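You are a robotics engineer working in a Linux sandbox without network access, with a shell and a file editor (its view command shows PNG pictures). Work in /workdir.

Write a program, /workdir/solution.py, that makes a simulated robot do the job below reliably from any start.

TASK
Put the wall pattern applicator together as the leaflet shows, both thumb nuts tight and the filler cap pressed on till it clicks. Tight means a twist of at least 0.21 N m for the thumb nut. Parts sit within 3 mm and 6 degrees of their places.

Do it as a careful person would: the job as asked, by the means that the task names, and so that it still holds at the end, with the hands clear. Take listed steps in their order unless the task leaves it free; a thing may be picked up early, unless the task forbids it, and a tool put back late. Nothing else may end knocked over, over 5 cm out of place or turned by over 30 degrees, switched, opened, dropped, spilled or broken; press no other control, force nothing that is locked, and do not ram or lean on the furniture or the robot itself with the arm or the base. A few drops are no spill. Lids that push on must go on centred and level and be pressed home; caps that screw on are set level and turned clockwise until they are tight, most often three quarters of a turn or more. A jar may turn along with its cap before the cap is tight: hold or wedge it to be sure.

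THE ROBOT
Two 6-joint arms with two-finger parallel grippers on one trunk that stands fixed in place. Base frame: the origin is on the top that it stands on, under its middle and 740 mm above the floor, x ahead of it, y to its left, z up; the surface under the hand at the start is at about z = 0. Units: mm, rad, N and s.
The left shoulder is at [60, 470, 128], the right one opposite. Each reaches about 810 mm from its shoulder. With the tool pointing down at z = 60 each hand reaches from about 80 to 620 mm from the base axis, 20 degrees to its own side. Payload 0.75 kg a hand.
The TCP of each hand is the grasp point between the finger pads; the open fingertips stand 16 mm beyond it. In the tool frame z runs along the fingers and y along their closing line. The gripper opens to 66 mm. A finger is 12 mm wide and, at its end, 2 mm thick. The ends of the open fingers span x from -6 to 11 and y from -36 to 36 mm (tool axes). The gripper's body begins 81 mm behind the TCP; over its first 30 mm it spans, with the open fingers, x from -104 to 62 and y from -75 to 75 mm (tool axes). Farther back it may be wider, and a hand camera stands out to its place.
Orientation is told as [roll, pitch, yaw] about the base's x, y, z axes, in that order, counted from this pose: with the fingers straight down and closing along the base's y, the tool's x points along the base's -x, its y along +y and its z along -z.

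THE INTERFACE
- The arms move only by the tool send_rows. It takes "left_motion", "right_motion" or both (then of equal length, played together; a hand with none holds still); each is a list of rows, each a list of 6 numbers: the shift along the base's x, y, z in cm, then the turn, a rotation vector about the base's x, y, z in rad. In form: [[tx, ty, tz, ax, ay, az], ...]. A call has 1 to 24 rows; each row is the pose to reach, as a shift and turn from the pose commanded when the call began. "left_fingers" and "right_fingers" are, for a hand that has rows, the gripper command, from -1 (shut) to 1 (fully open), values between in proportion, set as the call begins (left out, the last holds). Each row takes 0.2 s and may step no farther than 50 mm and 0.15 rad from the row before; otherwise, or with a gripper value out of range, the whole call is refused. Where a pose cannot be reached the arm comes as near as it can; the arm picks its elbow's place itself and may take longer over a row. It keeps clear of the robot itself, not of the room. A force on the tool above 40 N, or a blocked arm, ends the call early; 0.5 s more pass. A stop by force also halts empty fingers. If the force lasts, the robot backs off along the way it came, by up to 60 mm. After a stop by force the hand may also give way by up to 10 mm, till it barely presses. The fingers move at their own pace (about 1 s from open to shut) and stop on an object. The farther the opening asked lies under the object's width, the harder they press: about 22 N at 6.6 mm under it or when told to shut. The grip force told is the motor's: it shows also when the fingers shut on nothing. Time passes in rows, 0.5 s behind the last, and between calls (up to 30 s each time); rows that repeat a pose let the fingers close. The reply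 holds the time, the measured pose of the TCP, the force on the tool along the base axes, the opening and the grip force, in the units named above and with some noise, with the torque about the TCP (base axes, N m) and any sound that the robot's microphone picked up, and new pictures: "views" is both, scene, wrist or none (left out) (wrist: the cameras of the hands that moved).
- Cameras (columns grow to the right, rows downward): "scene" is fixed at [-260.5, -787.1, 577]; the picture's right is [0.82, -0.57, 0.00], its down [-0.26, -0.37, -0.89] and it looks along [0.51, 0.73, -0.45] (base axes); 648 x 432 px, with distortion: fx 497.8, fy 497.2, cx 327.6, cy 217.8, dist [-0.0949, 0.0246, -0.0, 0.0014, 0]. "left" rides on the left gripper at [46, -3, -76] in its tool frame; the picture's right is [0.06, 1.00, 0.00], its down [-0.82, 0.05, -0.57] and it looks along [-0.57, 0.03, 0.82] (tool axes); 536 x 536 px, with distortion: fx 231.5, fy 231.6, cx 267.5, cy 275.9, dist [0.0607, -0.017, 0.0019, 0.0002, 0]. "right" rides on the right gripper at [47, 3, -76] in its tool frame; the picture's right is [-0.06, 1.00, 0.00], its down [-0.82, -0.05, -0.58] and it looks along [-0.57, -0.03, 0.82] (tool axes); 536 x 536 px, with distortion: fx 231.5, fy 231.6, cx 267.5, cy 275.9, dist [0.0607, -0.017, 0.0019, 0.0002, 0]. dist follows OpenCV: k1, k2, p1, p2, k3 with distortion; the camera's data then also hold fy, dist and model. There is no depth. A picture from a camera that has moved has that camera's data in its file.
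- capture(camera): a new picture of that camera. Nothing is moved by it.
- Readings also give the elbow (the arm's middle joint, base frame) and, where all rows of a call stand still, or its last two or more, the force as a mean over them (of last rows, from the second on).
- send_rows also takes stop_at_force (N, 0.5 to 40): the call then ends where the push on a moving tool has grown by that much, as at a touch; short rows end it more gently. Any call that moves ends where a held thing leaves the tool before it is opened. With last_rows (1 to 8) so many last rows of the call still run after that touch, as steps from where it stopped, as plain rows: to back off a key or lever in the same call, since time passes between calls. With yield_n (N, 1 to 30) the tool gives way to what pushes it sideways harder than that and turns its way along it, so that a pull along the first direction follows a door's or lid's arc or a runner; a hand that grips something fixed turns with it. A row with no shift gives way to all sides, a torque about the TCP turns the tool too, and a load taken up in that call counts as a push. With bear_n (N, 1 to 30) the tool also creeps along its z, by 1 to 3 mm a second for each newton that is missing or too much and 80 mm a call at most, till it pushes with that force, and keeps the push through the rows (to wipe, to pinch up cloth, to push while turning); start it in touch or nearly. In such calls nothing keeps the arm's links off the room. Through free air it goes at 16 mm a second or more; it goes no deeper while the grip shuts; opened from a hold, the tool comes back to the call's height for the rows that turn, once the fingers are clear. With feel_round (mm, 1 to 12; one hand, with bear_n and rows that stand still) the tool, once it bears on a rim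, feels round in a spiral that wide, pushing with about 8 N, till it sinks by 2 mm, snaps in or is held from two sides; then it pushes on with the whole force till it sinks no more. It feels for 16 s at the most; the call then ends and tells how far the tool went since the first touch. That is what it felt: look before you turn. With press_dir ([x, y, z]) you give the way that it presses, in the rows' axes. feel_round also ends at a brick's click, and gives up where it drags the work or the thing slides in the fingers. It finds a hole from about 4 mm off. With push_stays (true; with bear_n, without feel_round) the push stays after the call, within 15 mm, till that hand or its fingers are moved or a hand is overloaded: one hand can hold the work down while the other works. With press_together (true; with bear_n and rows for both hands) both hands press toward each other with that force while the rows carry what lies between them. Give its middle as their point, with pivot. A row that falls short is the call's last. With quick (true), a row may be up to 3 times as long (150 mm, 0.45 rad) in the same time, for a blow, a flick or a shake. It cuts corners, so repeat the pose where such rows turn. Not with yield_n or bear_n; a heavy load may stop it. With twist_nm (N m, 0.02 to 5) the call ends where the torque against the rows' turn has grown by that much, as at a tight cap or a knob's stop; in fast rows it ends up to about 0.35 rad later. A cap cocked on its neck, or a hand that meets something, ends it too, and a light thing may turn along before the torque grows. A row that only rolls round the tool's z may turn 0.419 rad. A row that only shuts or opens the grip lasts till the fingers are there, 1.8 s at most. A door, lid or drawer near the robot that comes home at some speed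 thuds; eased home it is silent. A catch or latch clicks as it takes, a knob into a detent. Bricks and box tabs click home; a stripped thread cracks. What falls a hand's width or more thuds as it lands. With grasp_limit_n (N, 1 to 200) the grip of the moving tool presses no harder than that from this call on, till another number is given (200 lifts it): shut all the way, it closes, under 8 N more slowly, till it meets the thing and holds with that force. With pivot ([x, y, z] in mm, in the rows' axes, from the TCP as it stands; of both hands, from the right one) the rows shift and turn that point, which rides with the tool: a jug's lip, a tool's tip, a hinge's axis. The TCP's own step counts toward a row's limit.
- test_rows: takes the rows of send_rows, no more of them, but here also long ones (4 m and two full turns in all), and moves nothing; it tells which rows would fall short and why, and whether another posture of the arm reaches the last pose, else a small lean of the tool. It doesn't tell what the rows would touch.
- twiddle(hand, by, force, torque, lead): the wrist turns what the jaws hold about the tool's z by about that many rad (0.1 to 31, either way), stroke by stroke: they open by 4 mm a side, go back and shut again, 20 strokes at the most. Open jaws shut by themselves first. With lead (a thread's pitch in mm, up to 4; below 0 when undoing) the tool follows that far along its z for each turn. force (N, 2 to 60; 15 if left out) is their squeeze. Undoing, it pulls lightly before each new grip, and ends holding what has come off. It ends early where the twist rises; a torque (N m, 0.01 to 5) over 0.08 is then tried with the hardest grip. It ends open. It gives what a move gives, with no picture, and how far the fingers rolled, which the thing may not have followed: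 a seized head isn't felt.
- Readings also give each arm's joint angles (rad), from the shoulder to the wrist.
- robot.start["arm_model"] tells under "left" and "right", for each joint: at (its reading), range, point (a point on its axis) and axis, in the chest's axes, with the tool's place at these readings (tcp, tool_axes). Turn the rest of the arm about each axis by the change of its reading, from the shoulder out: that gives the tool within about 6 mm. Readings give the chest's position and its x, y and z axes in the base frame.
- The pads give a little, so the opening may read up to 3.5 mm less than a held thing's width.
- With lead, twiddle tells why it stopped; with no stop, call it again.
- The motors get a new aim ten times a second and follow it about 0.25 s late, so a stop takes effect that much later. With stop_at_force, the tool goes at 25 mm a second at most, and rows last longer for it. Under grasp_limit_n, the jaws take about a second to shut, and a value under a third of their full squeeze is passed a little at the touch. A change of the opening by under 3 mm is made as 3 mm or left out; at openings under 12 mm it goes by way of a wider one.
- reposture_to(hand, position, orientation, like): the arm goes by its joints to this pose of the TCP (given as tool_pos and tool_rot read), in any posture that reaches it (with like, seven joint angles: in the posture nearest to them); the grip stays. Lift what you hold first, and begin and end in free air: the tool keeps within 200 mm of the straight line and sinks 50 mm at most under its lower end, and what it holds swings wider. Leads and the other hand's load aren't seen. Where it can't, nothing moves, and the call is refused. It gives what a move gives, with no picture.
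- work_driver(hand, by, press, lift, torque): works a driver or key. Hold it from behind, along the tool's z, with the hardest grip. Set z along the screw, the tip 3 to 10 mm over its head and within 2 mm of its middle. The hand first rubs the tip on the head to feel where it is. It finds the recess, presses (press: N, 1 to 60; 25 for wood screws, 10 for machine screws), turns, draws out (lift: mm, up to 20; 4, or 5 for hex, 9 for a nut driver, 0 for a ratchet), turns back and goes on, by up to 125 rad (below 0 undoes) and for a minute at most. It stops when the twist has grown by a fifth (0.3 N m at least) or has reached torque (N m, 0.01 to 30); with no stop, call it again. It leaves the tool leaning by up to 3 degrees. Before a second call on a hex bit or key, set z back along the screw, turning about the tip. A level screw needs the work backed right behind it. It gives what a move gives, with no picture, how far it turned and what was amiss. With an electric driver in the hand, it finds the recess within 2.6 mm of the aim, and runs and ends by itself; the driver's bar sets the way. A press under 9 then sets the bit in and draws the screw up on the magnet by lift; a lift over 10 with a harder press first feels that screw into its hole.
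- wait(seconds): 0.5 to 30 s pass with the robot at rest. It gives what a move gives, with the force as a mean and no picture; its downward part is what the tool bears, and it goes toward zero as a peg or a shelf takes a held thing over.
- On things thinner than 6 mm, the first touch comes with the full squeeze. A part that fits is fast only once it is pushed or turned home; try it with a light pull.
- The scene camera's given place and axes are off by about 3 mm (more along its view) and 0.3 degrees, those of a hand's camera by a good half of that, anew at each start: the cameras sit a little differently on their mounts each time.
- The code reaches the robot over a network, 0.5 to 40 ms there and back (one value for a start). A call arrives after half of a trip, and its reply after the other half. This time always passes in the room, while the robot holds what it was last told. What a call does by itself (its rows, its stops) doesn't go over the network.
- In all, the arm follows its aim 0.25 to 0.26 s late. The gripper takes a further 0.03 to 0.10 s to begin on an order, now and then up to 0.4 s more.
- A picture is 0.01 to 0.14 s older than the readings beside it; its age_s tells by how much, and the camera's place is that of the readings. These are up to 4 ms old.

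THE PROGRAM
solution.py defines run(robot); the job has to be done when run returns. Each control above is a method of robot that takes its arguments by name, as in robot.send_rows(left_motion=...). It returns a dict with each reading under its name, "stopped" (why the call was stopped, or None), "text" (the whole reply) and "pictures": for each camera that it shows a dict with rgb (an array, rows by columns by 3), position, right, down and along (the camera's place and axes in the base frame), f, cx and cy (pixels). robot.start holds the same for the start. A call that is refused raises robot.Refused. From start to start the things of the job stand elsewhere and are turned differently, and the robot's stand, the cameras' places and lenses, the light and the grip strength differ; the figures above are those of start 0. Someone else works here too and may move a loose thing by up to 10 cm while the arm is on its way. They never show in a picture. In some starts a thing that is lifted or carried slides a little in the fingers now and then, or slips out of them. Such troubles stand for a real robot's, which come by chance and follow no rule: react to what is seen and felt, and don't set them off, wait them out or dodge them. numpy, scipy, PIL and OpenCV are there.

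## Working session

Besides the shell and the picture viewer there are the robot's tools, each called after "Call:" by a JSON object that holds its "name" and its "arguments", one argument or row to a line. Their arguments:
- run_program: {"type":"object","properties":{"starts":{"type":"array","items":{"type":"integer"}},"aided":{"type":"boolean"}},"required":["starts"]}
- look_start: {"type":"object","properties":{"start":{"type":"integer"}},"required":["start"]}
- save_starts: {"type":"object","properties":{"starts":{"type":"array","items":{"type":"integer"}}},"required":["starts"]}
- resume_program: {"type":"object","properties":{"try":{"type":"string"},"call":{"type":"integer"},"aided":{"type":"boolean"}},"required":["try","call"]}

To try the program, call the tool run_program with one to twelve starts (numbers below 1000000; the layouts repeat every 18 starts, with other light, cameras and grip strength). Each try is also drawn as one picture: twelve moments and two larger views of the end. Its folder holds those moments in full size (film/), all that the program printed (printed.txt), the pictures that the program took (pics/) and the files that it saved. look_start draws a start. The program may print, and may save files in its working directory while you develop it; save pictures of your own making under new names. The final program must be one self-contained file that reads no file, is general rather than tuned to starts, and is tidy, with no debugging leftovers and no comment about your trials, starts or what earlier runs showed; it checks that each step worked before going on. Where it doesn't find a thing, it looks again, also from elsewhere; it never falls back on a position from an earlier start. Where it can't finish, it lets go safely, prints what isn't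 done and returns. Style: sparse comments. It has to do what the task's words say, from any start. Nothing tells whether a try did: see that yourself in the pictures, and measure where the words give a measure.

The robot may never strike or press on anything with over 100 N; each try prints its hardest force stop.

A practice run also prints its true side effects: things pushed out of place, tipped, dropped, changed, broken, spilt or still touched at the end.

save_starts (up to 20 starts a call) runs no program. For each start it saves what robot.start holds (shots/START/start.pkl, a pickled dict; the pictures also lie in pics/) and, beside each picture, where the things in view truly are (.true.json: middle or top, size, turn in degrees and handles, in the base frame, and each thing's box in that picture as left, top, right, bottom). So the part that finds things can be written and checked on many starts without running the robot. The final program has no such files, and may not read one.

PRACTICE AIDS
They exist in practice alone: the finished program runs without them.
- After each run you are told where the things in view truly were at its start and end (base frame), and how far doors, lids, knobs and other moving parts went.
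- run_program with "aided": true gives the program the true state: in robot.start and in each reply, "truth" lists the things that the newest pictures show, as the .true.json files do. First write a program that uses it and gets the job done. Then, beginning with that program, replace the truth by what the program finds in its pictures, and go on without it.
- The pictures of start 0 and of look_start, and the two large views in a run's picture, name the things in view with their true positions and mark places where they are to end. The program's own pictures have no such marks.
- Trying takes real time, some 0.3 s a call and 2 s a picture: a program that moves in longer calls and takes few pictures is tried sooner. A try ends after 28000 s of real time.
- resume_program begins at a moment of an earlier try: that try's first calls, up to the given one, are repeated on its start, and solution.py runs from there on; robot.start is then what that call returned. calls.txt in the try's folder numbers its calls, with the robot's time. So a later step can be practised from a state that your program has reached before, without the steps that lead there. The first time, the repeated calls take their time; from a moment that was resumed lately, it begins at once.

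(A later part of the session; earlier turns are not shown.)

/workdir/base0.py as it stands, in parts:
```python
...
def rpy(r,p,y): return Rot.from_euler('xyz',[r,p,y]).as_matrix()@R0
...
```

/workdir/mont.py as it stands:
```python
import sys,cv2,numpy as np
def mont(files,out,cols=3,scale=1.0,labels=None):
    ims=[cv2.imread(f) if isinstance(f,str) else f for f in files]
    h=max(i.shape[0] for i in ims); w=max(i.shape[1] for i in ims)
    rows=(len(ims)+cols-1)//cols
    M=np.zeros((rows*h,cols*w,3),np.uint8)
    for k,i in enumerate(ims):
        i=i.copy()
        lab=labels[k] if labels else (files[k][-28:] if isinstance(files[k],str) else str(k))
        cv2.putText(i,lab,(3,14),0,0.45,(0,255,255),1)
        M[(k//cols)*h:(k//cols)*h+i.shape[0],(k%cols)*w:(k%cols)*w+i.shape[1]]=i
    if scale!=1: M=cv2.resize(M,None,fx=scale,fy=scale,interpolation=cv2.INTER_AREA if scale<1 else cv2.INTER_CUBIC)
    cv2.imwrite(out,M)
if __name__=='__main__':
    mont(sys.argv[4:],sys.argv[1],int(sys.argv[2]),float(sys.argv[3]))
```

View /workdir/v/a.png

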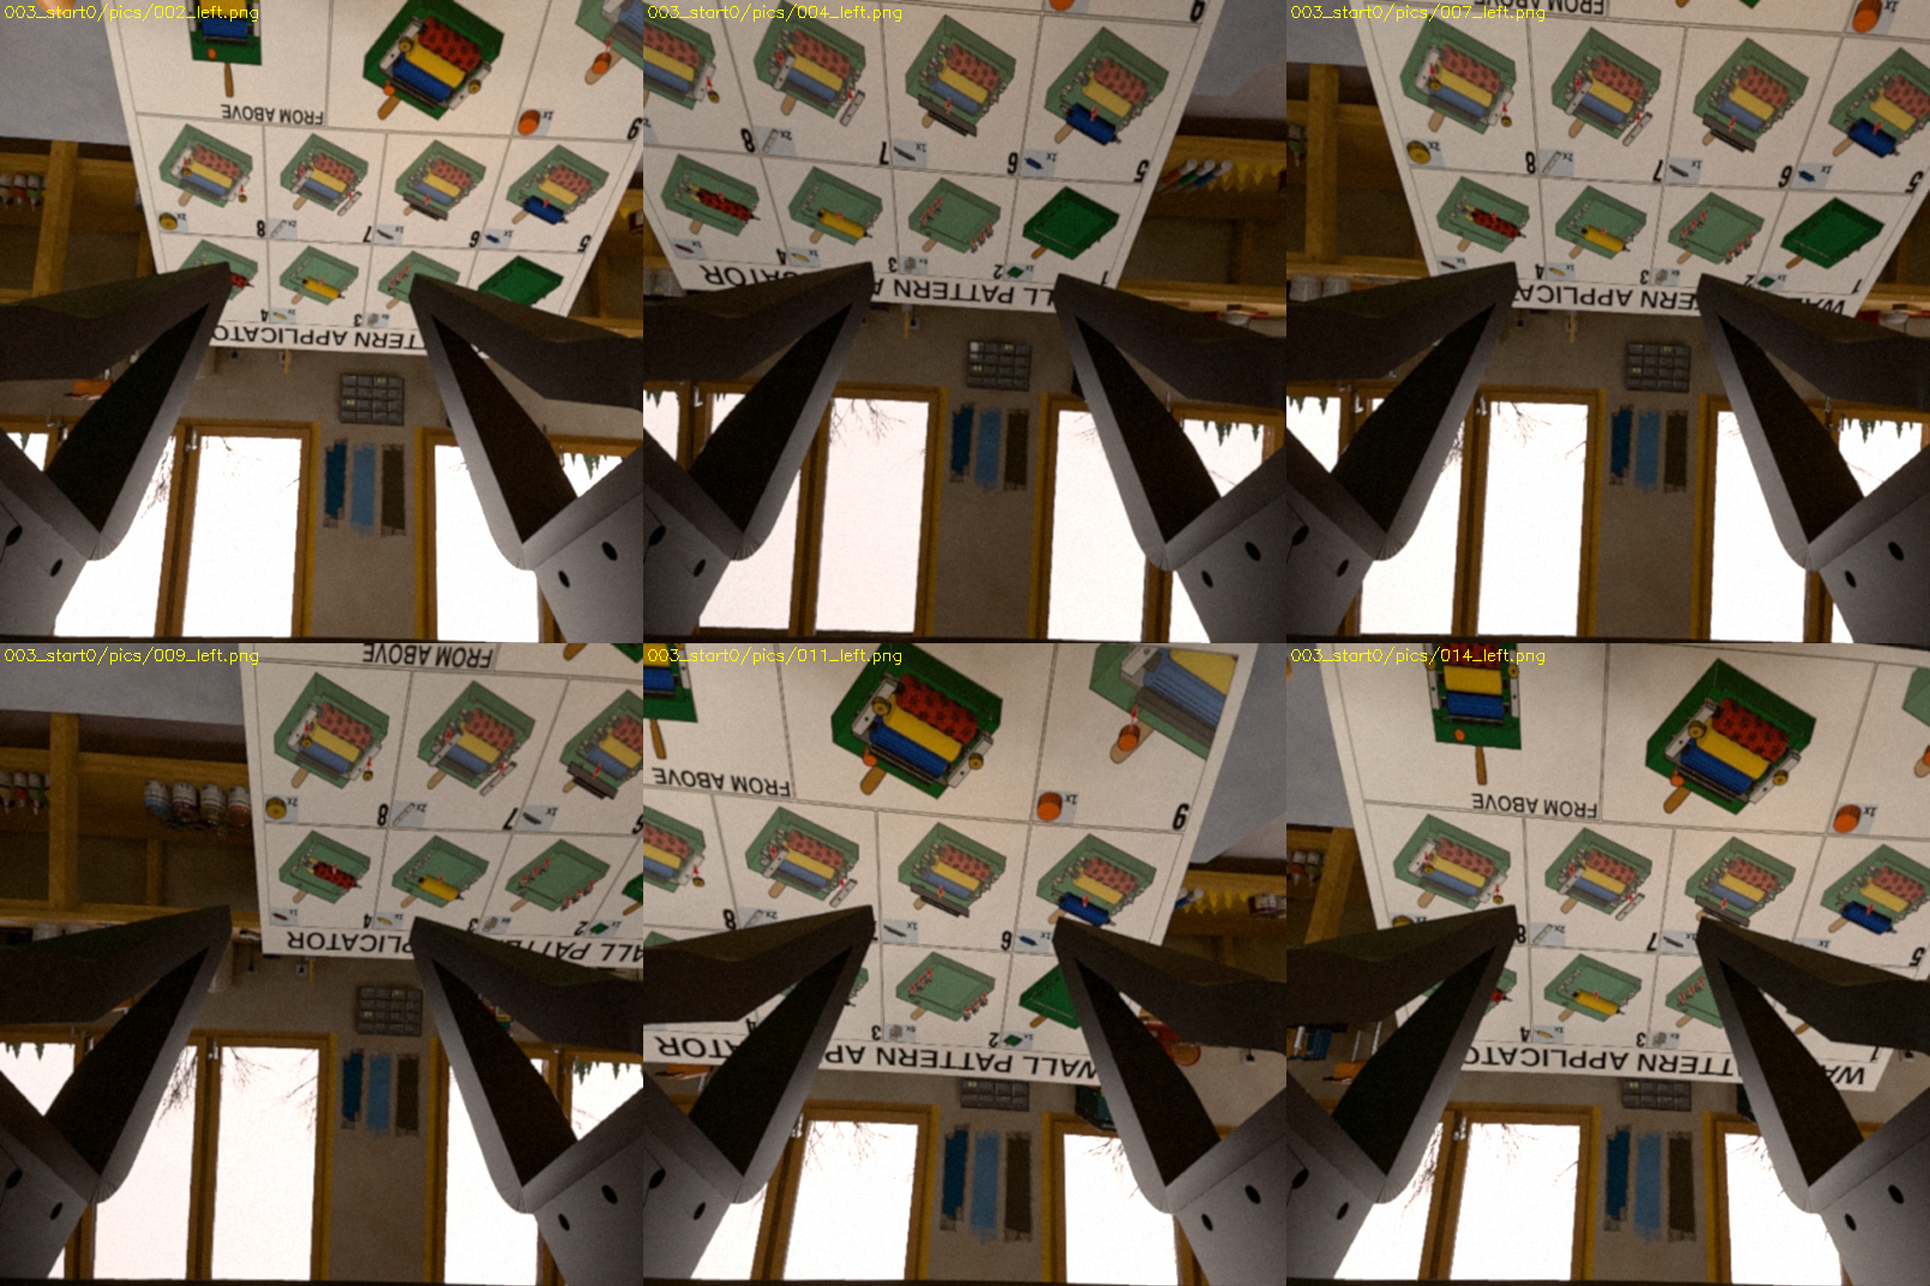

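```bash
cd /workdir; python3 mont.py v/a.png 2 1.6 runs/003_start0/pics/0{20,23,25,27}_left.png
```

```text
(no output)
```

View /workdir/v/a.png

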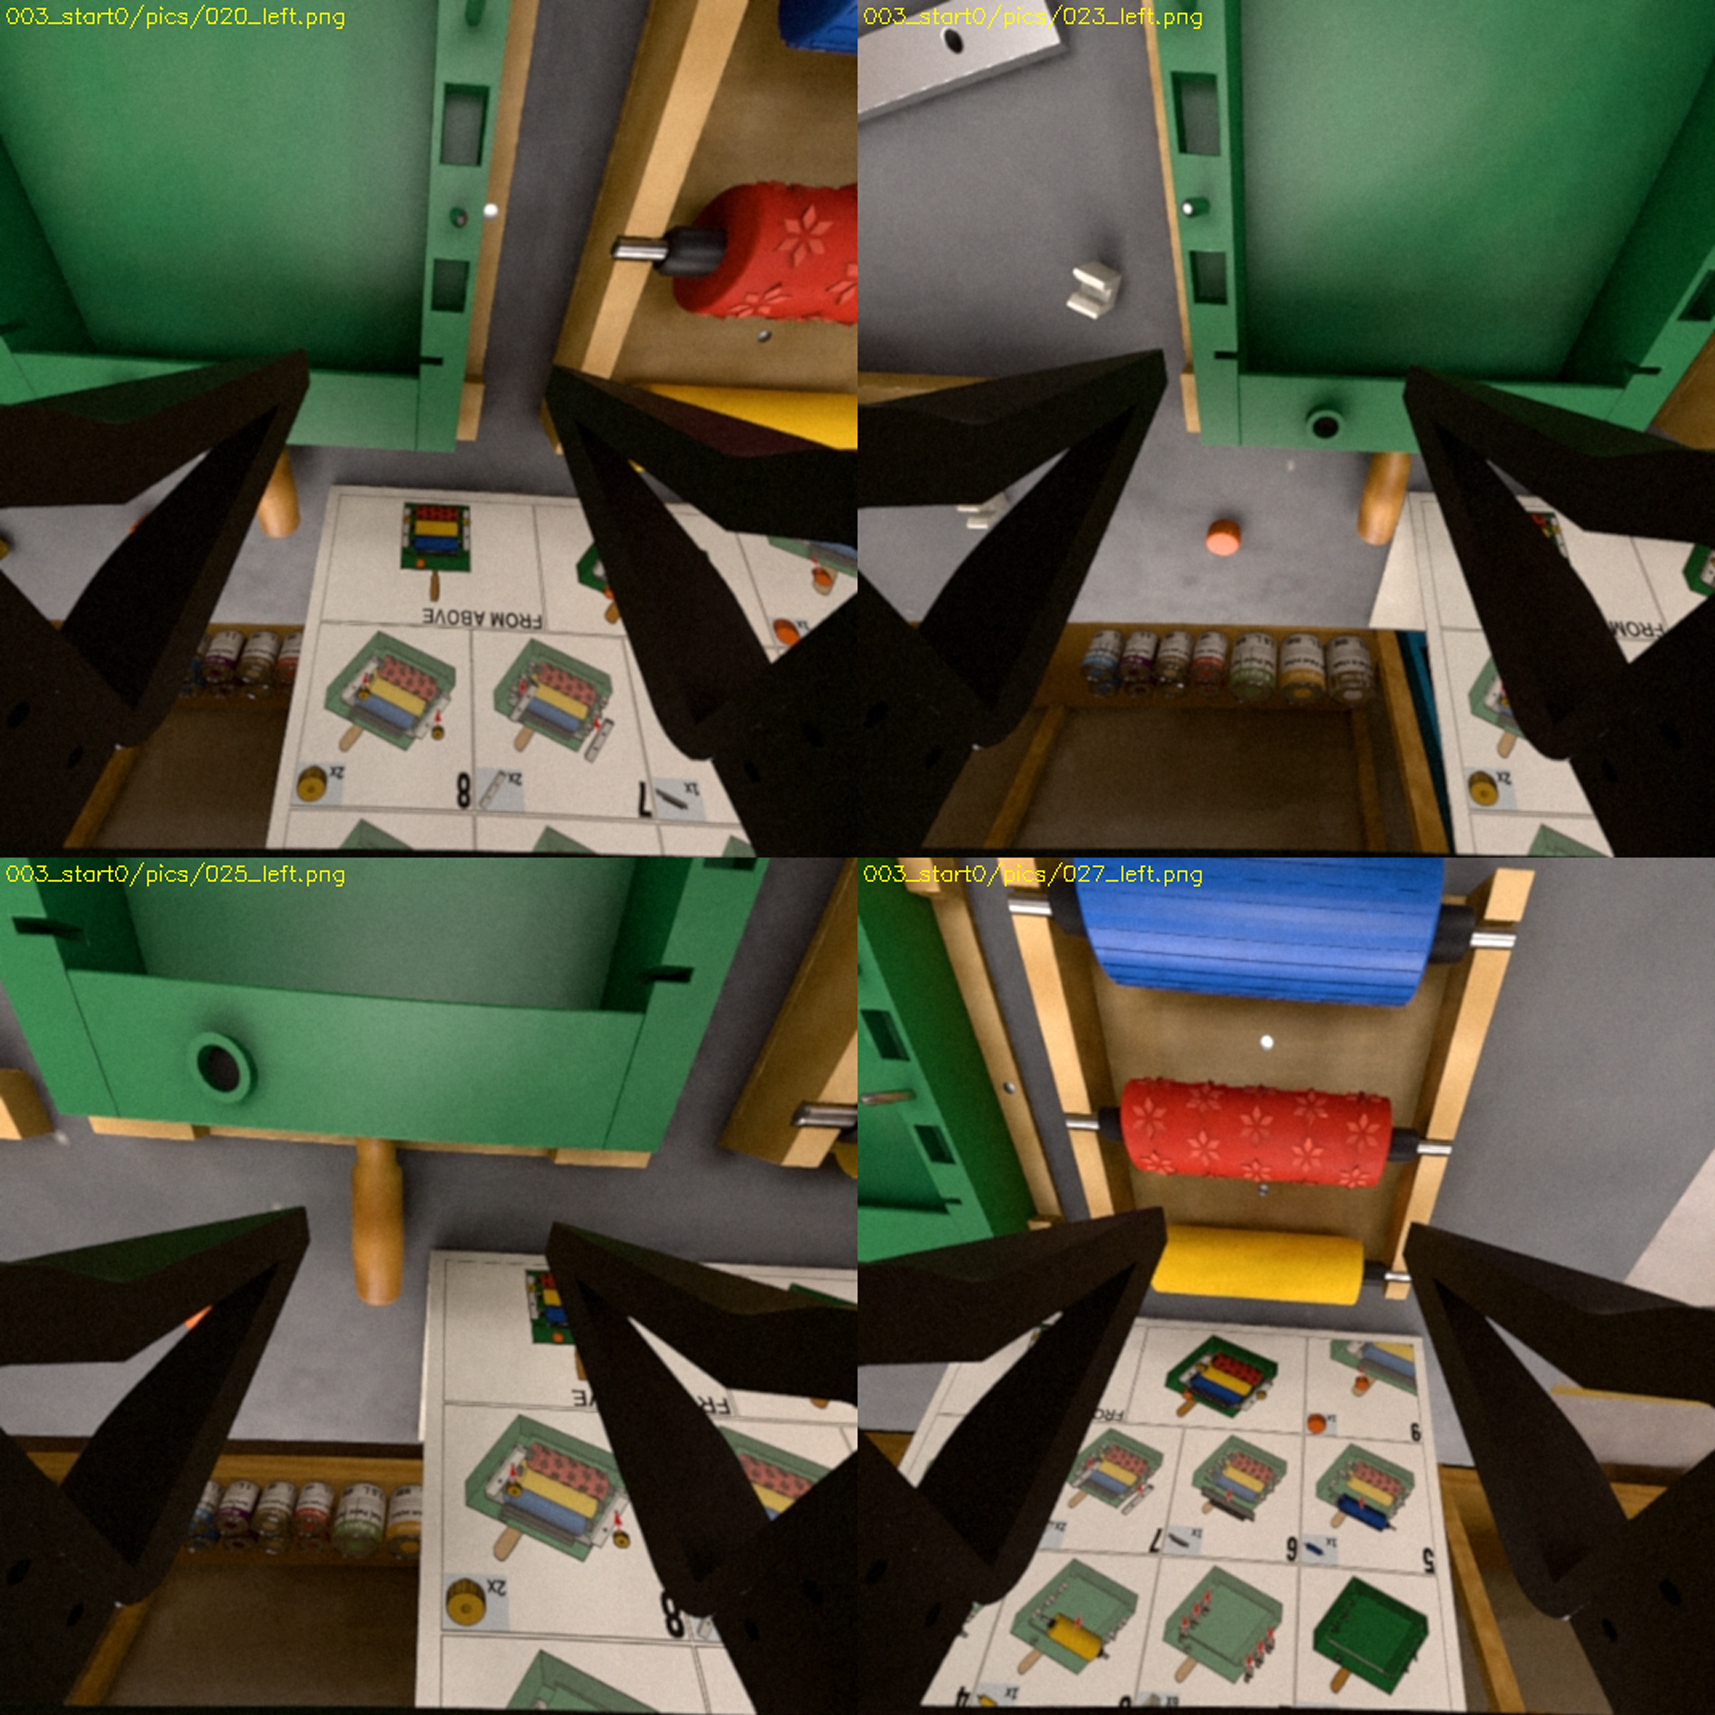

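View /workdir/runs/003_start0/film.png

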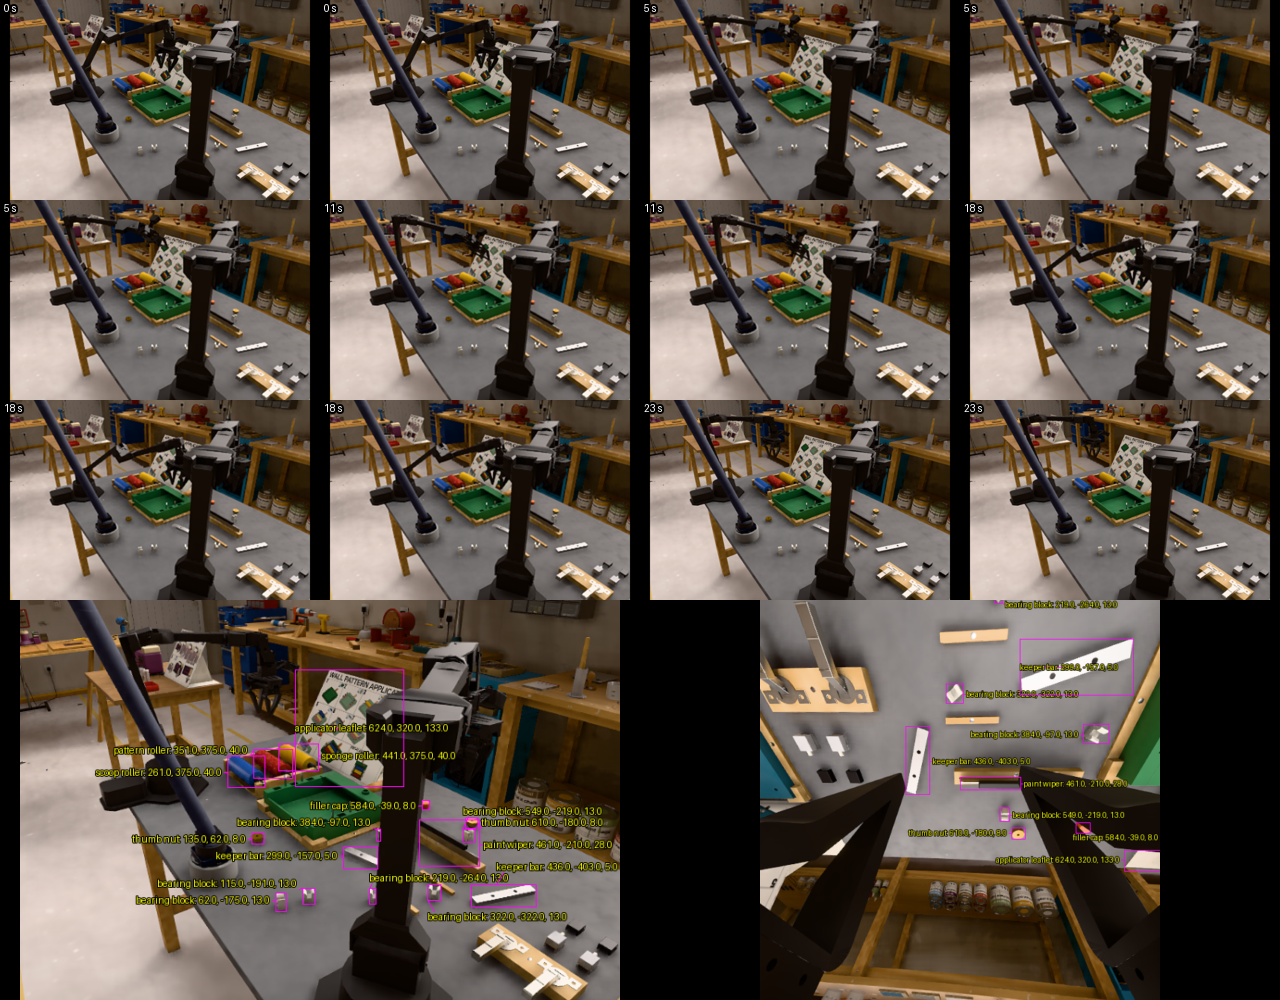

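```bash
cd /workdir; python3 - <<'E'
import pickle,numpy as np
np.set_printoptions(precision=3,suppress=True,linewidth=160)
from scipy.spatial.transform import Rotation as Rot
from base0 import rpy
def fk(m,q):
    R=np.eye(3);t=np.zeros(3);P=[];Ax=[]
    for a0,p,a,qq in zip(m['at'],m['point'],m['axis'],q):
        p=np.array(p);a=np.array(a)
        P.append(R@p+t);Ax.append(R@a)
        if np.linalg.norm(a)<.5: continue
        Q=Rot.from_rotvec(a/np.linalg.norm(a)*(qq-a0)).as_matrix()
        t=t+R@(p-Q@p);R=R@Q
    return R@m['tcp']+t,R@np.array(m['tool_axes']).T,np.array(P),np.array(Ax)
for s in (0,5,16):
  d=pickle.load(open(f'shots/{s}/start.pkl','rb'))
  for h in ('left','right'):
    m=d['arm_model'][h]
    p,R,P,Ax=fk(m,np.zeros(7))
    if s==0:print(p,R,P,Ax,sep='\n')
    print(p, d['chest position'],d['chest axes'])
  m=d['arm_model']['left']
  for s2 in range(0,18,3):
    e=pickle.load(open(f'shots/{s2}/start.pkl','rb'))
    p,R,_,_=fk(m,e['left_joint angles'])
    print(s2,p+[0,0,128]-e['left_tool_pos'],Rot.from_matrix(R@rpy(*e['left_tool_rot']).T).as_rotvec())
for s in range(18):
  d=pickle.load(open(f'shots/{s}/start.pkl','rb'))
  for h in ('left','right'):
    c=d['pictures'][h];R=rpy(*d[h+'_tool_rot'])
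    print(s,h,R.T@(c['position']-d[h+'_tool_pos']),R.T@c['right'],R.T@c['along'],c['f'],c['fy'],c['cx'],c['cy'],c['dist'][:4],c['rgb'].shape[:2])
E
```

```text
[119.324 469.986 799.822]
[[ 1.     0.001 -0.001]
 [-0.001  1.    -0.   ]
 [ 0.001  0.     1.   ]]
[[ 60.    470.    -48.   ]
 [ 60.    470.      0.   ]
 [ 60.    470.      0.   ]
 [119.47  470.006 300.024]
 [119.487 470.006 500.069]
 [119.487 469.965 600.063]
 [119.465 469.94  704.795]]
[[ 0.  0. -1.]
 [ 0.  1.  0.]
 [ 0.  0.  0.]
 [ 0.  1. -0.]
 [-0. -0. -1.]
 [ 0.  1.  0.]
 [-0.  0. -1.]]
[119.324 469.986 799.822] [-0.0, -0.1, 128.1] [[1.0, 0.0, 0.0], [0.0, 1.0, 0.0], [0.0, 0.0, 1.0]]
[ 119.432 -470.009  799.778]
[[ 1.    -0.001 -0.001]
 [ 0.001  1.    -0.   ]
 [ 0.001 -0.     1.   ]]
[[  60.    -470.     -48.   ]
 [  60.    -470.       0.   ]
 [  60.    -470.       0.   ]
 [ 119.547 -470.029  300.065]
 [ 119.518 -469.951  500.041]
 [ 119.555 -469.981  600.042]
 [ 119.501 -469.967  704.761]]
[[ 0.  0.  1.]
 [-0.  1.  0.]
 [ 0.  0.  0.]
 [-0.  1. -0.]
 [-0. -0.  1.]
 [-0.  1. -0.]
 [-0. -0.  1.]]
[ 119.432 -470.009  799.778] [-0.0, -0.1, 128.1] [[1.0, 0.0, 0.0], [0.0, 1.0, 0.0], [0.0, 0.0, 1.0]]
0 [-0.366 -0.357  0.028] [-0.     0.001 -0.002]
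3 [-0.004  0.276  0.428] [ 0.001 -0.001 -0.001]
6 [-0.151 -0.232  0.136] [-0.    -0.001 -0.   ]
9 [-0.523 -0.053 -0.432] [ 0.001 -0.001 -0.001]
12 [-0.121 -0.354  0.396] [-0.002 -0.002 -0.001]
15 [ 0.415  0.158 -0.176] [-0.     0.001  0.   ]
[119.297 470.046 799.748] [-0.1, -0.0, 128.1] [[1.0, 0.0, 0.0], [0.0, 1.0, 0.0], [0.0, 0.0, 1.0]]
[ 119.474 -470.051  799.814] [-0.1, -0.0, 128.1] [[1.0, 0.0, 0.0], [0.0, 1.0, 0.0], [0.0, 0.0, 1.0]]
0 [-0.363 -0.358  0.001] [-0.     0.001 -0.002]
3 [0.    0.274 0.404] [ 0.001 -0.001 -0.001]
6 [-0.135 -0.237  0.124] [-0.    -0.001 -0.   ]
9 [-0.534 -0.047 -0.476] [ 0.001 -0.001 -0.001]
12 [-0.101 -0.361  0.393] [-0.002 -0.002 -0.001]
15 [ 0.42   0.155 -0.199] [-0.     0.001  0.   ]
[119.492 470.083 799.79 ] [0.1, 0.0, 128.0] [[1.0, 0.0004, 0.0], [-0.0004, 1.0, 0.0], [0.0, 0.0, 1.0]]
[ 119.42  -469.911  799.775] [0.1, 0.0, 128.0] [[1.0, 0.0004, 0.0], [-0.0004, 1.0, 0.0], [0.0, 0.0, 1.0]]
0 [-0.387 -0.352 -0.011] [-0.     0.001 -0.002]
3 [-0.023  0.28   0.389] [ 0.001 -0.001 -0.001]
6 [-0.163 -0.23   0.102] [-0.    -0.001 -0.   ]
9 [-0.553 -0.056 -0.468] [ 0.001 -0.001 -0.001]
12 [-0.13  -0.351  0.36 ] [-0.002 -0.002 -0.001]
15 [ 0.396  0.162 -0.214] [-0.     0.001  0.   ]
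0 left [ 46.64   -3.071 -76.227] [ 0.059  0.998 -0.001] [-0.574  0.035  0.818] 231.5 231.6 267.5 275.9 [ 0.061 -0.017  0.002  0.   ] (536, 536)
0 right [ 46.692   3.819 -75.655] [-0.059  0.998 -0.001] [-0.575 -0.033  0.817] 231.5 231.6 267.5 275.9 [ 0.061 -0.017  0.002  0.   ] (536, 536)
1 left [ 46.362  -3.019 -76.184] [0.059 0.998 0.001] [-0.576  0.033  0.817] 231.5 231.6 267.5 275.9 [ 0.061 -0.017  0.002  0.   ] (536, 536)
1 right [ 47.429   2.774 -75.936] [-0.061  0.998  0.001] [-0.574 -0.036  0.818] 231.5 231.6 267.5 275.9 [ 0.061 -0.017  0.002  0.   ] (536, 536)
2 left [ 46.109  -2.82  -76.073] [0.06  0.998 0.   ] [-0.574  0.034  0.818] 231.5 231.6 267.5 275.9 [ 0.061 -0.017  0.002  0.   ] (536, 536)
2 right [ 47.203   2.074 -75.969] [-0.06   0.998  0.001] [-0.574 -0.035  0.818] 231.5 231.6 267.5 275.9 [ 0.061 -0.017  0.002  0.   ] (536, 536)
3 left [ 46.545  -2.787 -75.822] [ 0.057  0.998 -0.001] [-0.574  0.033  0.818] 231.5 231.6 267.5 275.9 [ 0.061 -0.017  0.002  0.   ] (536, 536)
3 right [ 47.405   3.231 -75.889] [-0.062  0.998  0.001] [-0.573 -0.036  0.819] 231.5 231.6 267.5 275.9 [ 0.061 -0.017  0.002  0.   ] (536, 536)
4 left [ 46.346  -2.836 -75.918] [0.06  0.998 0.001] [-0.574  0.034  0.818] 231.5 231.6 267.5 275.9 [ 0.061 -0.017  0.002  0.   ] (536, 536)
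4 right [ 47.309   2.481 -75.781] [-0.059  0.998  0.002] [-0.574 -0.036  0.818] 231.5 231.6 267.5 275.9 [ 0.061 -0.017  0.002  0.   ] (536, 536)
5 left [ 46.352  -2.689 -76.015] [ 0.06   0.998 -0.001] [-0.573  0.035  0.819] 231.5 231.6 267.5 275.9 [ 0.061 -0.017  0.002  0.   ] (536, 536)
5 right [ 47.042   2.21  -75.794] [-0.061  0.998 -0.001] [-0.573 -0.034  0.819] 231.5 231.6 267.5 275.9 [ 0.061 -0.017  0.002  0.   ] (536, 536)
6 left [ 46.151  -2.69  -75.918] [ 0.06   0.998 -0.001] [-0.575  0.035  0.817] 231.5 231.6 267.5 275.9 [ 0.061 -0.017  0.002  0.   ] (536, 536)
6 right [ 47.736   2.214 -75.571] [-0.061  0.998 -0.001] [-0.575 -0.034  0.817] 231.5 231.6 267.5 275.9 [ 0.061 -0.017  0.002  0.   ] (536, 536)
7 left [ 46.314  -2.626 -76.013] [0.06  0.998 0.   ] [-0.574  0.034  0.818] 231.5 231.6 267.5 275.9 [ 0.061 -0.017  0.002  0.   ] (536, 536)
7 right [ 46.133   1.943 -75.89 ] [-0.061  0.998 -0.   ] [-0.573 -0.035  0.819] 231.5 231.6 267.5 275.9 [ 0.061 -0.017  0.002  0.   ] (536, 536)
8 left [ 46.691  -2.837 -75.821] [ 0.06   0.998 -0.   ] [-0.574  0.035  0.818] 231.5 231.6 267.5 275.9 [ 0.061 -0.017  0.002  0.   ] (536, 536)
8 right [ 47.385   2.771 -75.468] [-0.059  0.998 -0.   ] [-0.574 -0.034  0.818] 231.5 231.6 267.5 275.9 [ 0.061 -0.017  0.002  0.   ] (536, 536)
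9 left [ 46.557  -2.634 -75.74 ] [ 0.06   0.998 -0.001] [-0.573  0.035  0.819] 231.5 231.6 267.5 275.9 [ 0.061 -0.017  0.002  0.   ] (536, 536)
9 right [ 45.464   2.234 -75.709] [-0.059  0.998 -0.002] [-0.573 -0.032  0.819] 231.5 231.6 267.5 275.9 [ 0.061 -0.017  0.002  0.   ] (536, 536)
10 left [ 46.337  -3.073 -76.031] [ 0.061  0.998 -0.001] [-0.574  0.036  0.818] 231.5 231.6 267.5 275.9 [ 0.061 -0.017  0.002  0.   ] (536, 536)
10 right [ 45.298   3.139 -75.716] [-0.059  0.998 -0.001] [-0.574 -0.034  0.818] 231.5 231.6 267.5 275.9 [ 0.061 -0.017  0.002  0.   ] (536, 536)
11 left [ 46.157  -2.671 -76.006] [ 0.059  0.998 -0.001] [-0.573  0.034  0.819] 231.5 231.6 267.5 275.9 [ 0.061 -0.017  0.002  0.   ] (536, 536)
11 right [ 46.536   1.33  -75.289] [-0.061  0.998 -0.001] [-0.573 -0.034  0.819] 231.5 231.6 267.5 275.9 [ 0.061 -0.017  0.002  0.   ] (536, 536)
12 left [ 46.545  -2.763 -75.818] [ 0.059  0.998 -0.   ] [-0.575  0.034  0.817] 231.5 231.6 267.5 275.9 [ 0.061 -0.017  0.002  0.   ] (536, 536)
12 right [ 46.211   3.852 -75.977] [-0.062  0.998 -0.001] [-0.574 -0.034  0.818] 231.5 231.6 267.5 275.9 [ 0.061 -0.017  0.002  0.   ] (536, 536)
13 left [ 46.605  -2.708 -76.217] [ 0.057  0.998 -0.001] [-0.575  0.034  0.817] 231.5 231.6 267.5 275.9 [ 0.061 -0.017  0.002  0.   ] (536, 536)
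13 right [ 47.401   3.219 -75.995] [-0.061  0.998  0.   ] [-0.574 -0.035  0.818] 231.5 231.6 267.5 275.9 [ 0.061 -0.017  0.002  0.   ] (536, 536)
14 left [ 46.397  -2.68  -76.213] [0.058 0.998 0.001] [-0.574  0.033  0.818] 231.5 231.6 267.5 275.9 [ 0.061 -0.017  0.002  0.   ] (536, 536)
14 right [ 45.593   3.671 -75.708] [-0.061  0.998  0.001] [-0.575 -0.036  0.818] 231.5 231.6 267.5 275.9 [ 0.061 -0.017  0.002  0.   ] (536, 536)
15 left [ 46.344  -2.371 -76.117] [ 0.06   0.998 -0.001] [-0.574  0.035  0.818] 231.5 231.6 267.5 275.9 [ 0.061 -0.017  0.002  0.   ] (536, 536)
15 right [ 45.704   2.312 -75.912] [-0.059  0.998 -0.002] [-0.575 -0.033  0.818] 231.5 231.6 267.5 275.9 [ 0.061 -0.017  0.002  0.   ] (536, 536)
16 left [ 46.48   -3.072 -76.053] [ 0.061  0.998 -0.   ] [-0.574  0.035  0.818] 231.5 231.6 267.5 275.9 [ 0.061 -0.017  0.002  0.   ] (536, 536)
16 right [ 47.271   3.226 -75.823] [-0.059  0.998 -0.001] [-0.574 -0.033  0.818] 231.5 231.6 267.5 275.9 [ 0.061 -0.017  0.002  0.   ] (536, 536)
17 left [ 46.446  -2.931 -76.036] [0.06  0.998 0.001] [-0.574  0.034  0.818] 231.5 231.6 267.5 275.9 [ 0.061 -0.017  0.002  0.   ] (536, 536)
17 right [ 46.458   1.704 -76.002] [-0.06   0.998  0.001] [-0.574 -0.035  0.818] 231.5 231.6 267.5 275.9 [ 0.061 -0.017  0.002  0.   ] (536, 536)
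```

```bash
cd /workdir
cat > base0.py <<'E'
import numpy as np, pickle, json, cv2
from scipy.spatial.transform import Rotation as Rot
np.set_printoptions(precision=2,suppress=True,linewidth=170)
R0=np.diag([-1.,1,-1])
def rpy(r,p,y): return Rot.from_euler('xyz',[r,p,y]).as_matrix()@R0
def rx(a): c,s=np.cos(a),np.sin(a); return np.array([[1,0,0],[0,c,-s],[0,s,c]])
def ry(a): c,s=np.cos(a),np.sin(a); return np.array([[c,0,s],[0,1,0],[-s,0,c]])
def rz(a): c,s=np.cos(a),np.sin(a); return np.array([[c,-s,0],[s,c,0],[0,0,1]])
SH={'left':np.array([60,470,128.]),'right':np.array([60,-470,128.])}
SG={'left':-1,'right':1}
def fk(h,q,full=False):
    R=rz(SG[h]*q[0]);P=[SH[h]];Ax=[np.array([0,0,SG[h]*1.])]
    P.append(SH[h]);Ax.append(R[:,1]);R=R@ry(q[1]);p=SH[h]+R@[59.5,0,300]
    P.append(p);Ax.append(R[:,1]);R=R@ry(q[2]);p=p+R@[0,0,300]
    P.append(p);Ax.append(R[:,2]*SG[h]);R=R@rz(SG[h]*q[3])
    P.append(p);Ax.append(R[:,1]);R=R@ry(q[4])
    P.append(p);Ax.append(R[:,2]*SG[h]);R=R@rz(SG[h]*q[5])
    p=p+R[:,2]*199.8
    return (p,R,np.array(P),np.array(Ax)) if full else (p,R)
def ik(h,p,R):
    w=p-R[:,2]*199.8-SH[h];a=np.arctan2(w[1],w[0]);d=np.linalg.norm(w);L=np.hypot(59.5,300);o=np.arctan2(59.5,300)
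    if d>603: return None
    e=np.arccos((d*d-L*L-9e4)/(600*L))
    q1=np.arctan2(np.hypot(w[0],w[1]),w[2])-np.arctan2(300*np.sin(e),L+300*np.cos(e))-o;q2=e+o
    M=(rz(a)@ry(q1+q2)).T@R
    q4=np.arccos(M[2,2]);q3=np.arctan2(M[1,2],M[0,2]);q5=np.arctan2(M[2,1],-M[2,0])
    q=np.array([a*SG[h],q1,q2,q3*SG[h],q4,q5*SG[h]])
    if q1>1.2 or q4>2.17 or abs(q5)>3.0 or abs(q3)>3 or q2>3.08: return None
    return q
class A:
    def __init__(s,robot):
        s.r=robot; s.last=robot.start; s.log=[]
        s.cmd={h:s.pose(h) for h in('left','right')}
    def pose(s,h):
        return np.array(s.last[h+'_tool_pos'],float),rpy(*s.last[h+'_tool_rot'])
    def q(s,h): return np.delete(s.last[h+'_joint angles'],2)
    def go(s,h,p,R,f=None,step=30,astep=0.12,hold=1,**kw):
        p0,Ra=s.cmd[h]; p=np.array(p,float)
        if ik(h,p,R) is None:
            print('unreachable',h,p); return None
        rv=Rot.from_matrix(R@Ra.T).as_rotvec()
        n=int(max(1,np.ceil(np.linalg.norm(p-p0)/step),np.ceil(np.linalg.norm(rv)/astep)))
        if n+hold>24:
            s.go(h,(p+p0)/2,Rot.from_rotvec(rv/2).as_matrix()@Ra,f,step,astep,0)
            return s.go(h,p,R,f,step,astep,hold,**kw)
        rows=[list((p-p0)/10*k/n)+list(rv*k/n) for k in list(range(1,n+1))+[n]*hold]
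        a={h+'_motion':rows}
        if f is not None:a[h+'_fingers']=f
        s.last=s.r.send_rows(**a,**kw); s.cmd[h]=(p,R)
        s.log.append(('go',h,(p,R),s.last))
        q,Q=s.pose(h)
        print(h,'t',s.last['t'],'cmd',p.round(1),'err',(q-p).round(1),np.degrees(Rot.from_matrix(Q@R.T).as_rotvec()).round(1),'dq',1000*(s.q(h)-ik(h,p,R)).round(4),'F',s.last[h+'_contact_force'],'w',s.last[h+'_gripper_width'],s.last['stopped'])
        return s.last
    def snap(s,c):
        r=s.r.capture(camera=c); s.log.append(('pic',c,r,s.last)); return r
    def look(s,h,t,dist,yaw,tilt,roll=0,v=-0.3):
        R=rz(yaw)@rx(roll)@ry(-tilt)@R0
        d=np.array([-.574,0,.818])+v*np.array([-.818,0,-.574]);d/=np.linalg.norm(d)
        p=np.array(t)-R@(np.array([46.5,0,-76])+d*dist)
        if p[2]<t[2]+30: print('low',p); return
        if s.go(h,p,R) is not None: s.snap(h)
    def save(s): pickle.dump(s.log,open('log.pkl','wb'))
E
python3 - <<'E'
from base0 import *
d=pickle.load(open('shots/3/start.pkl','rb'))
for h in SH:
    q=np.delete(d[h+'_joint angles'],2);p,R=fk(h,q);print(p-d[h+'_tool_pos'],R-rpy(*d[h+'_tool_rot']),ik(h,p,R)-q, d['arm_model'][h]['axis'],fk(h,q,1)[3])
E
```

```text
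[-0.12  0.31  0.36] [[ 0.  0. -0.]
 [ 0. -0.  0.]
 [ 0.  0.  0.]] [ 0. -0.  0.  0. -0.  0.] [[0.0, 0.0, -1.0], [0.8172, 0.5764, 0.0], [0.0, 0.0, 0.0], [0.8172, 0.5764, 0.0], [-0.5567, 0.7892, -0.2595], [0.8173, 0.5762, -0.0007], [0.0148, -0.0198, 0.9997]] [[ 0.    0.   -1.  ]
 [ 0.82  0.58  0.  ]
 [ 0.82  0.58  0.  ]
 [-0.56  0.79 -0.26]
 [ 0.82  0.58  0.  ]
 [ 0.01 -0.02  1.  ]]
[ 0.18 -0.26 -0.16] [[ 0.  0. -0.]
 [ 0. -0. -0.]
 [ 0. -0.  0.]] [ 0. -0.  0.  0. -0.  0.] [[0.0, 0.0, 1.0], [-0.753, 0.658, 0.0], [0.0, 0.0, 0.0], [-0.753, 0.658, 0.0], [0.6342, 0.7257, 0.2669], [-0.7531, 0.6579, 0.0006], [-0.0138, -0.0148, -0.9998]] [[ 0.    0.    1.  ]
 [-0.75  0.66  0.  ]
 [-0.75  0.66  0.  ]
 [ 0.63  0.73  0.27]
 [-0.75  0.66  0.  ]
 [-0.01 -0.02 -1.  ]]
```

```bash
cd /workdir; cp base0.py solution.py; cat >> solution.py <<'E'
def run(robot):
    a=A(robot)
    a.go('right',(330,-400,280),rpy(0,0,0.3))
    for p,o in [((300,80,260),(0,0,0)),((330,80,200),(0,0.3,0)),((280,188,125),(0,0,0)),((340,188,125),(0,0,0)),((400,188,125),(0,0,0)),((340,160,125),(0,0,1.2)),((340,150,125),(0,0.3,1.2)),
        ((330,200,125),(0,0,-1.57)),((330,230,110),(0,-0.4,-1.57)),((400,230,110),(0,-0.4,-1.57)),((260,230,110),(0,-0.4,-1.57)),((340,100,230),(0,0,-1.57)),((300,0,125),(0,-0.3,-1.57)),((380,20,125),(0,-0.3,-1.57)),
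        ((420,60,130),(0,-0.2,-0.8)),((200,150,200),(0,-0.3,-0.5)),((150,80,150),(0,-0.4,0)),((135,75,60),(0,0,-1.2)),((135,75,45),(0,-0.5,-1.2)),((250,150,200),(0,0,-1)),((300,270,130),(0,0,0)),((350,270,110),(0,0,0)),((350,470,120),(0,0,1.0)),((350,375,130),(0,0,1.57)),((330,375,300),(0,0.2,0))]:
        if a.go('left',p,rpy(*o)): a.snap('left')
    a.go('left',(250,420,300),rpy(0,0,0))
    for p,o in [((300,-100,230),(0,0,0.8)),((290,-28,125),(0,0,0)),((350,-28,125),(0,0,0)),((340,-50,120),(0,-0.3,1.57)),((400,-50,120),(0,-0.3,1.57)),((430,-20,130),(0,-0.5,0.8)),
        ((430,-110,120),(0,-0.2,0)),((384,-110,70),(0,0,1.12)),((380,-110,60),(0,-0.4,1.12)),((300,-157,80),(0,0,0.26)),((300,-157,80),(0,0,1.83)),((219,-264,60),(0,0,0.84)),((219,-264,55),(0,-0.5,0.84)),((219,-264,60),(0,0,-0.73)),((219,-264,55),(0,-0.5,-0.73)),
        ((420,-300,100),(0,-0.2,0)),((410,-210,90),(0,-0.5,0)),((460,-330,100),(0,-0.3,1.57)),((420,-403,70),(0,0,1.2)),((420,-403,70),(0,0,-0.35)),((570,-200,100),(0,-0.5,0.5)),((550,-80,100),(0,-0.8,0.7)),((300,-300,330),(0,0.3,0))]:
        if a.go('right',p,rpy(*o)): a.snap('right')
    a.save()
E
```

```text
(no output)
```

Call:
{"name": "run_program", "arguments": {
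  "starts": [0],
  "aided": true
}}

```text
start 0: the program ran to its end; ended at 109 s after 99 calls; force stops 0; side effects: none; picture: runs/004_start0/film.png
truly, at the start (base frame, mm): bearing block middle [219.0, -264.0, 13.0], turned 48.0 degrees; bearing block middle [549.0, -219.0, 13.0], turned -92.0 degrees; bearing block middle [115.0, -191.0, 13.0], turned -117.0 degrees; bearing block middle [62.0, -175.0, 13.0], turned -22.0 degrees; bearing block middle [322.0, -322.0, 13.0], turned -143.0 degrees; bearing block middle [384.0, -97.0, 13.0], turned -116.0 degrees; pattern roller middle [351.0, 375.0, 40.0], turned -90.0 degrees; sponge roller middle [441.0, 375.0, 40.0], turned -90.0 degrees; scoop roller middle [261.0, 375.0, 40.0], turned -90.0 degrees; keeper bar middle [436.0, -403.0, 5.0], turned 70.0 degrees; keeper bar middle [299.0, -157.0, 5.0], turned -165.0 degrees; paint wiper middle [461.0, -210.0, 28.0], turned -90.0 degrees; thumb nut middle [610.0, -180.0, 8.0], turned 58.0 degrees; thumb nut middle [135.0, 62.0, 8.0], turned 88.0 degrees; filler cap middle [584.0, -39.0, 8.0], turned -50.0 degrees; applicator frame middle [387.0, 80.0, 48.0], turned -90.0 degrees
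truly, at the end (base frame, mm): bearing block middle [219.0, -264.0, 13.0], turned 48.0 degrees; bearing block middle [549.0, -219.0, 13.0], turned -92.0 degrees; bearing block middle [115.0, -191.0, 13.0], turned -117.0 degrees; bearing block middle [62.0, -175.0, 13.0], turned -22.0 degrees; bearing block middle [322.0, -322.0, 13.0], turned -143.0 degrees; bearing block middle [384.0, -97.0, 13.0], turned -116.0 degrees; pattern roller middle [351.0, 375.0, 40.0], turned -90.0 degrees; sponge roller middle [441.0, 375.0, 40.0], turned -90.0 degrees; scoop roller middle [261.0, 375.0, 40.0], turned -90.0 degrees; keeper bar middle [436.0, -403.0, 5.0], turned 70.0 degrees; keeper bar middle [299.0, -157.0, 5.0], turned -165.0 degrees; paint wiper middle [461.0, -210.0, 28.0], turned -90.0 degrees; thumb nut middle [610.0, -180.0, 8.0], turned 58.0 degrees; thumb nut middle [135.0, 62.0, 8.0], turned 88.0 degrees; filler cap middle [584.0, -39.0, 8.0], turned -50.0 degrees; concealed hinge middle [282.0, -493.0, 26.0], turned -90.0 degrees
[1.5, 2.0, 0.6] w 66.0 None
right t 69.8 cmd [ 430. -110.  120.] err [-4.7 -2.3 -9.4] [-1.1  0.6  0.7] dq [ 4.6  3.1 26.7 -3.2 -6.6 -5. ] F [-0.4, -0.9, -0.7] w 66.0 None
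right t 72.5 cmd [ 384. -110.   70.] err [ 0.4 -2.7  1. ] [ 0.5  0.5 -0.3] dq [-9.  -7.3 10.5 12.  -0.9 -9. ] F [0.0, -0.9, 1.5] w 66.0 None
right t 74.1 cmd [ 380. -110.   60.] err [-5.2 -1.5 -8.9] [-0.3  1.4  0.8] dq [ -3.1  12.3  11.8  28.9   2.9 -33.5] F [1.9, 3.2, -0.3] w 66.0 None
right t 76.4 cmd [ 300. -157.   80.] err [-0.4 -5.4 -7.8] [-0.7  0.3 -0.1] dq [ -7.6   6.3  21.6  -2.  -12.5  -5.6] F [0.8, 0.5, -1.4] w 66.0 None
right t 79.9 cmd [ 300. -157.   80.] err [-4.3 -4.3 -3.2] [-0.7  1.8  0.1] dq [ -7.6   3.3   5.6  19.   17.5 -16.6] F [-1.0, -2.0, 0.4] w 66.0 None
right t 82.4 cmd [ 219. -264.   60.] err [-2.6 -0.7  1.9] [0.2 0.6 0.6] dq [ -2.5  -9.2   2.1  14.    9.5 -21.5] F [1.5, 1.0, -0.7] w 66.0 None
right t 84.3 cmd [ 219. -264.   55.] err [-0.7 -2.8  3.5] [ 0.3  0.2 -0. ] dq [-14.1 -24.    4.4  38.4  17.1 -44.4] F [1.0, 1.7, -0.2] w 66.0 None
right t 87.8 cmd [ 219. -264.   60.] err [-3.8 -3.6  2.1] [-1.1 -0.8  0.5] dq [ 20.5 -17.2  11.1 -26.   13.5  25.5] F [-1.7, -1.5, -0.5] w 66.0 None
right t 89.5 cmd [ 219. -264.   55.] err [-1.1 -4.9  3.1] [-0.9 -0.5  0.1] dq [  5.1 -12.9  10.8  -6.8  18.3  -0. ] F [0.2, -1.4, -0.1] w 66.0 None
right t 91.7 cmd [ 420. -300.  100.] err [-5.3 -2.9 -1.1] [-0.   0.1  0.1] dq [ -0.9 -15.9  25.9   1.3  -8.4  -5. ] F [-2.0, -0.8, 0.1] w 66.0 None
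right t 93.3 cmd [ 410. -210.   90.] err [ 0.4 -3.   1.5] [-0.1 -0.2  0.2] dq [-4.7 -8.1  6.6 -3.9 -2.9 -5.5] F [0.4, 0.0, 2.3] w 66.0 None
right t 96.8 cmd [ 460. -330.  100.] err [-6.2  0.5 -1. ] [0.9 1.9 0.3] dq [ -5.7   3.1   4.2  19.8  27.  -10.7] F [-2.8, -0.8, 0.1] w 66.0 None
right t 98.3 cmd [ 420. -403.   70.] err [-3.2  1.9 -2.8] [1.  1.9 0.8] dq [ -6.   12.8  -5.2  26.   22.8 -31. ] F [2.5, 0.2, -0.5] w 66.0 None
right t 101.7 cmd [ 420. -403.   70.] err [-1.7 -1.5 -2.9] [0.2 0.3 0.3] dq [ -6.    2.8   8.8   5.   -4.2 -16. ] F [2.1, 0.6, 0.0] w 66.0 None
right t 104.2 cmd [ 570. -200.  100.] err [-4.6 -4.9 -5.9] [ 0.1  1.  -0. ] dq [ -9.3  -7.1  26.6  20.2  -5.2 -18.5] F [-4.3, -0.9, -0.1] w 66.0 None
right t 105.9 cmd [550. -80. 100.] err [-0.8 -3.9 -4. ] [0.  0.7 0.3] dq [-10.   -1.8  11.7  45.1   1.3 -48. ] F [-0.6, -1.3, 0.8] w 66.0 None
right t 109.4 cmd [ 300. -300.  330.] err [ 3.2  2.4 -3.3] [-0.5  0.7  0.3] dq [ 3.1 19.8 -9.4 -1.3  6.3 -2.3] F [-0.4, -0.2, -1.8] w 66.0 None
```

```bash
cd /workdir; cat > logs.py <<'E'
import pickle,cv2,numpy as np
from mont import mont
def pics(run):
    L=pickle.load(open(f'runs/{run}/log.pkl','rb'))
    return [(e[1],e[2]['pictures'][e[1]],e[3]) for e in L if e[0]=='pic']
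def sheet(P,idx,out='v/a.png',cols=3,scale=1,crop=(0,330,0,536)):
    mont([P[i][1]['rgb'][crop[0]:crop[1],crop[2]:crop[3],::-1] for i in idx],out,cols,scale,[str(i) for i in idx])
E
python3 -c "
from logs import *
P=pics('004_start0');print(len(P))
sheet(P,range(0,12),'v/a.png',3,1.15);sheet(P,range(12,24),'v/b.png',3,1.15);sheet(P,range(24,36),'v/c.png',3,1.15);sheet(P,range(36,len(P)),'v/d.png',3,1.15)
"
```

```text
48
```

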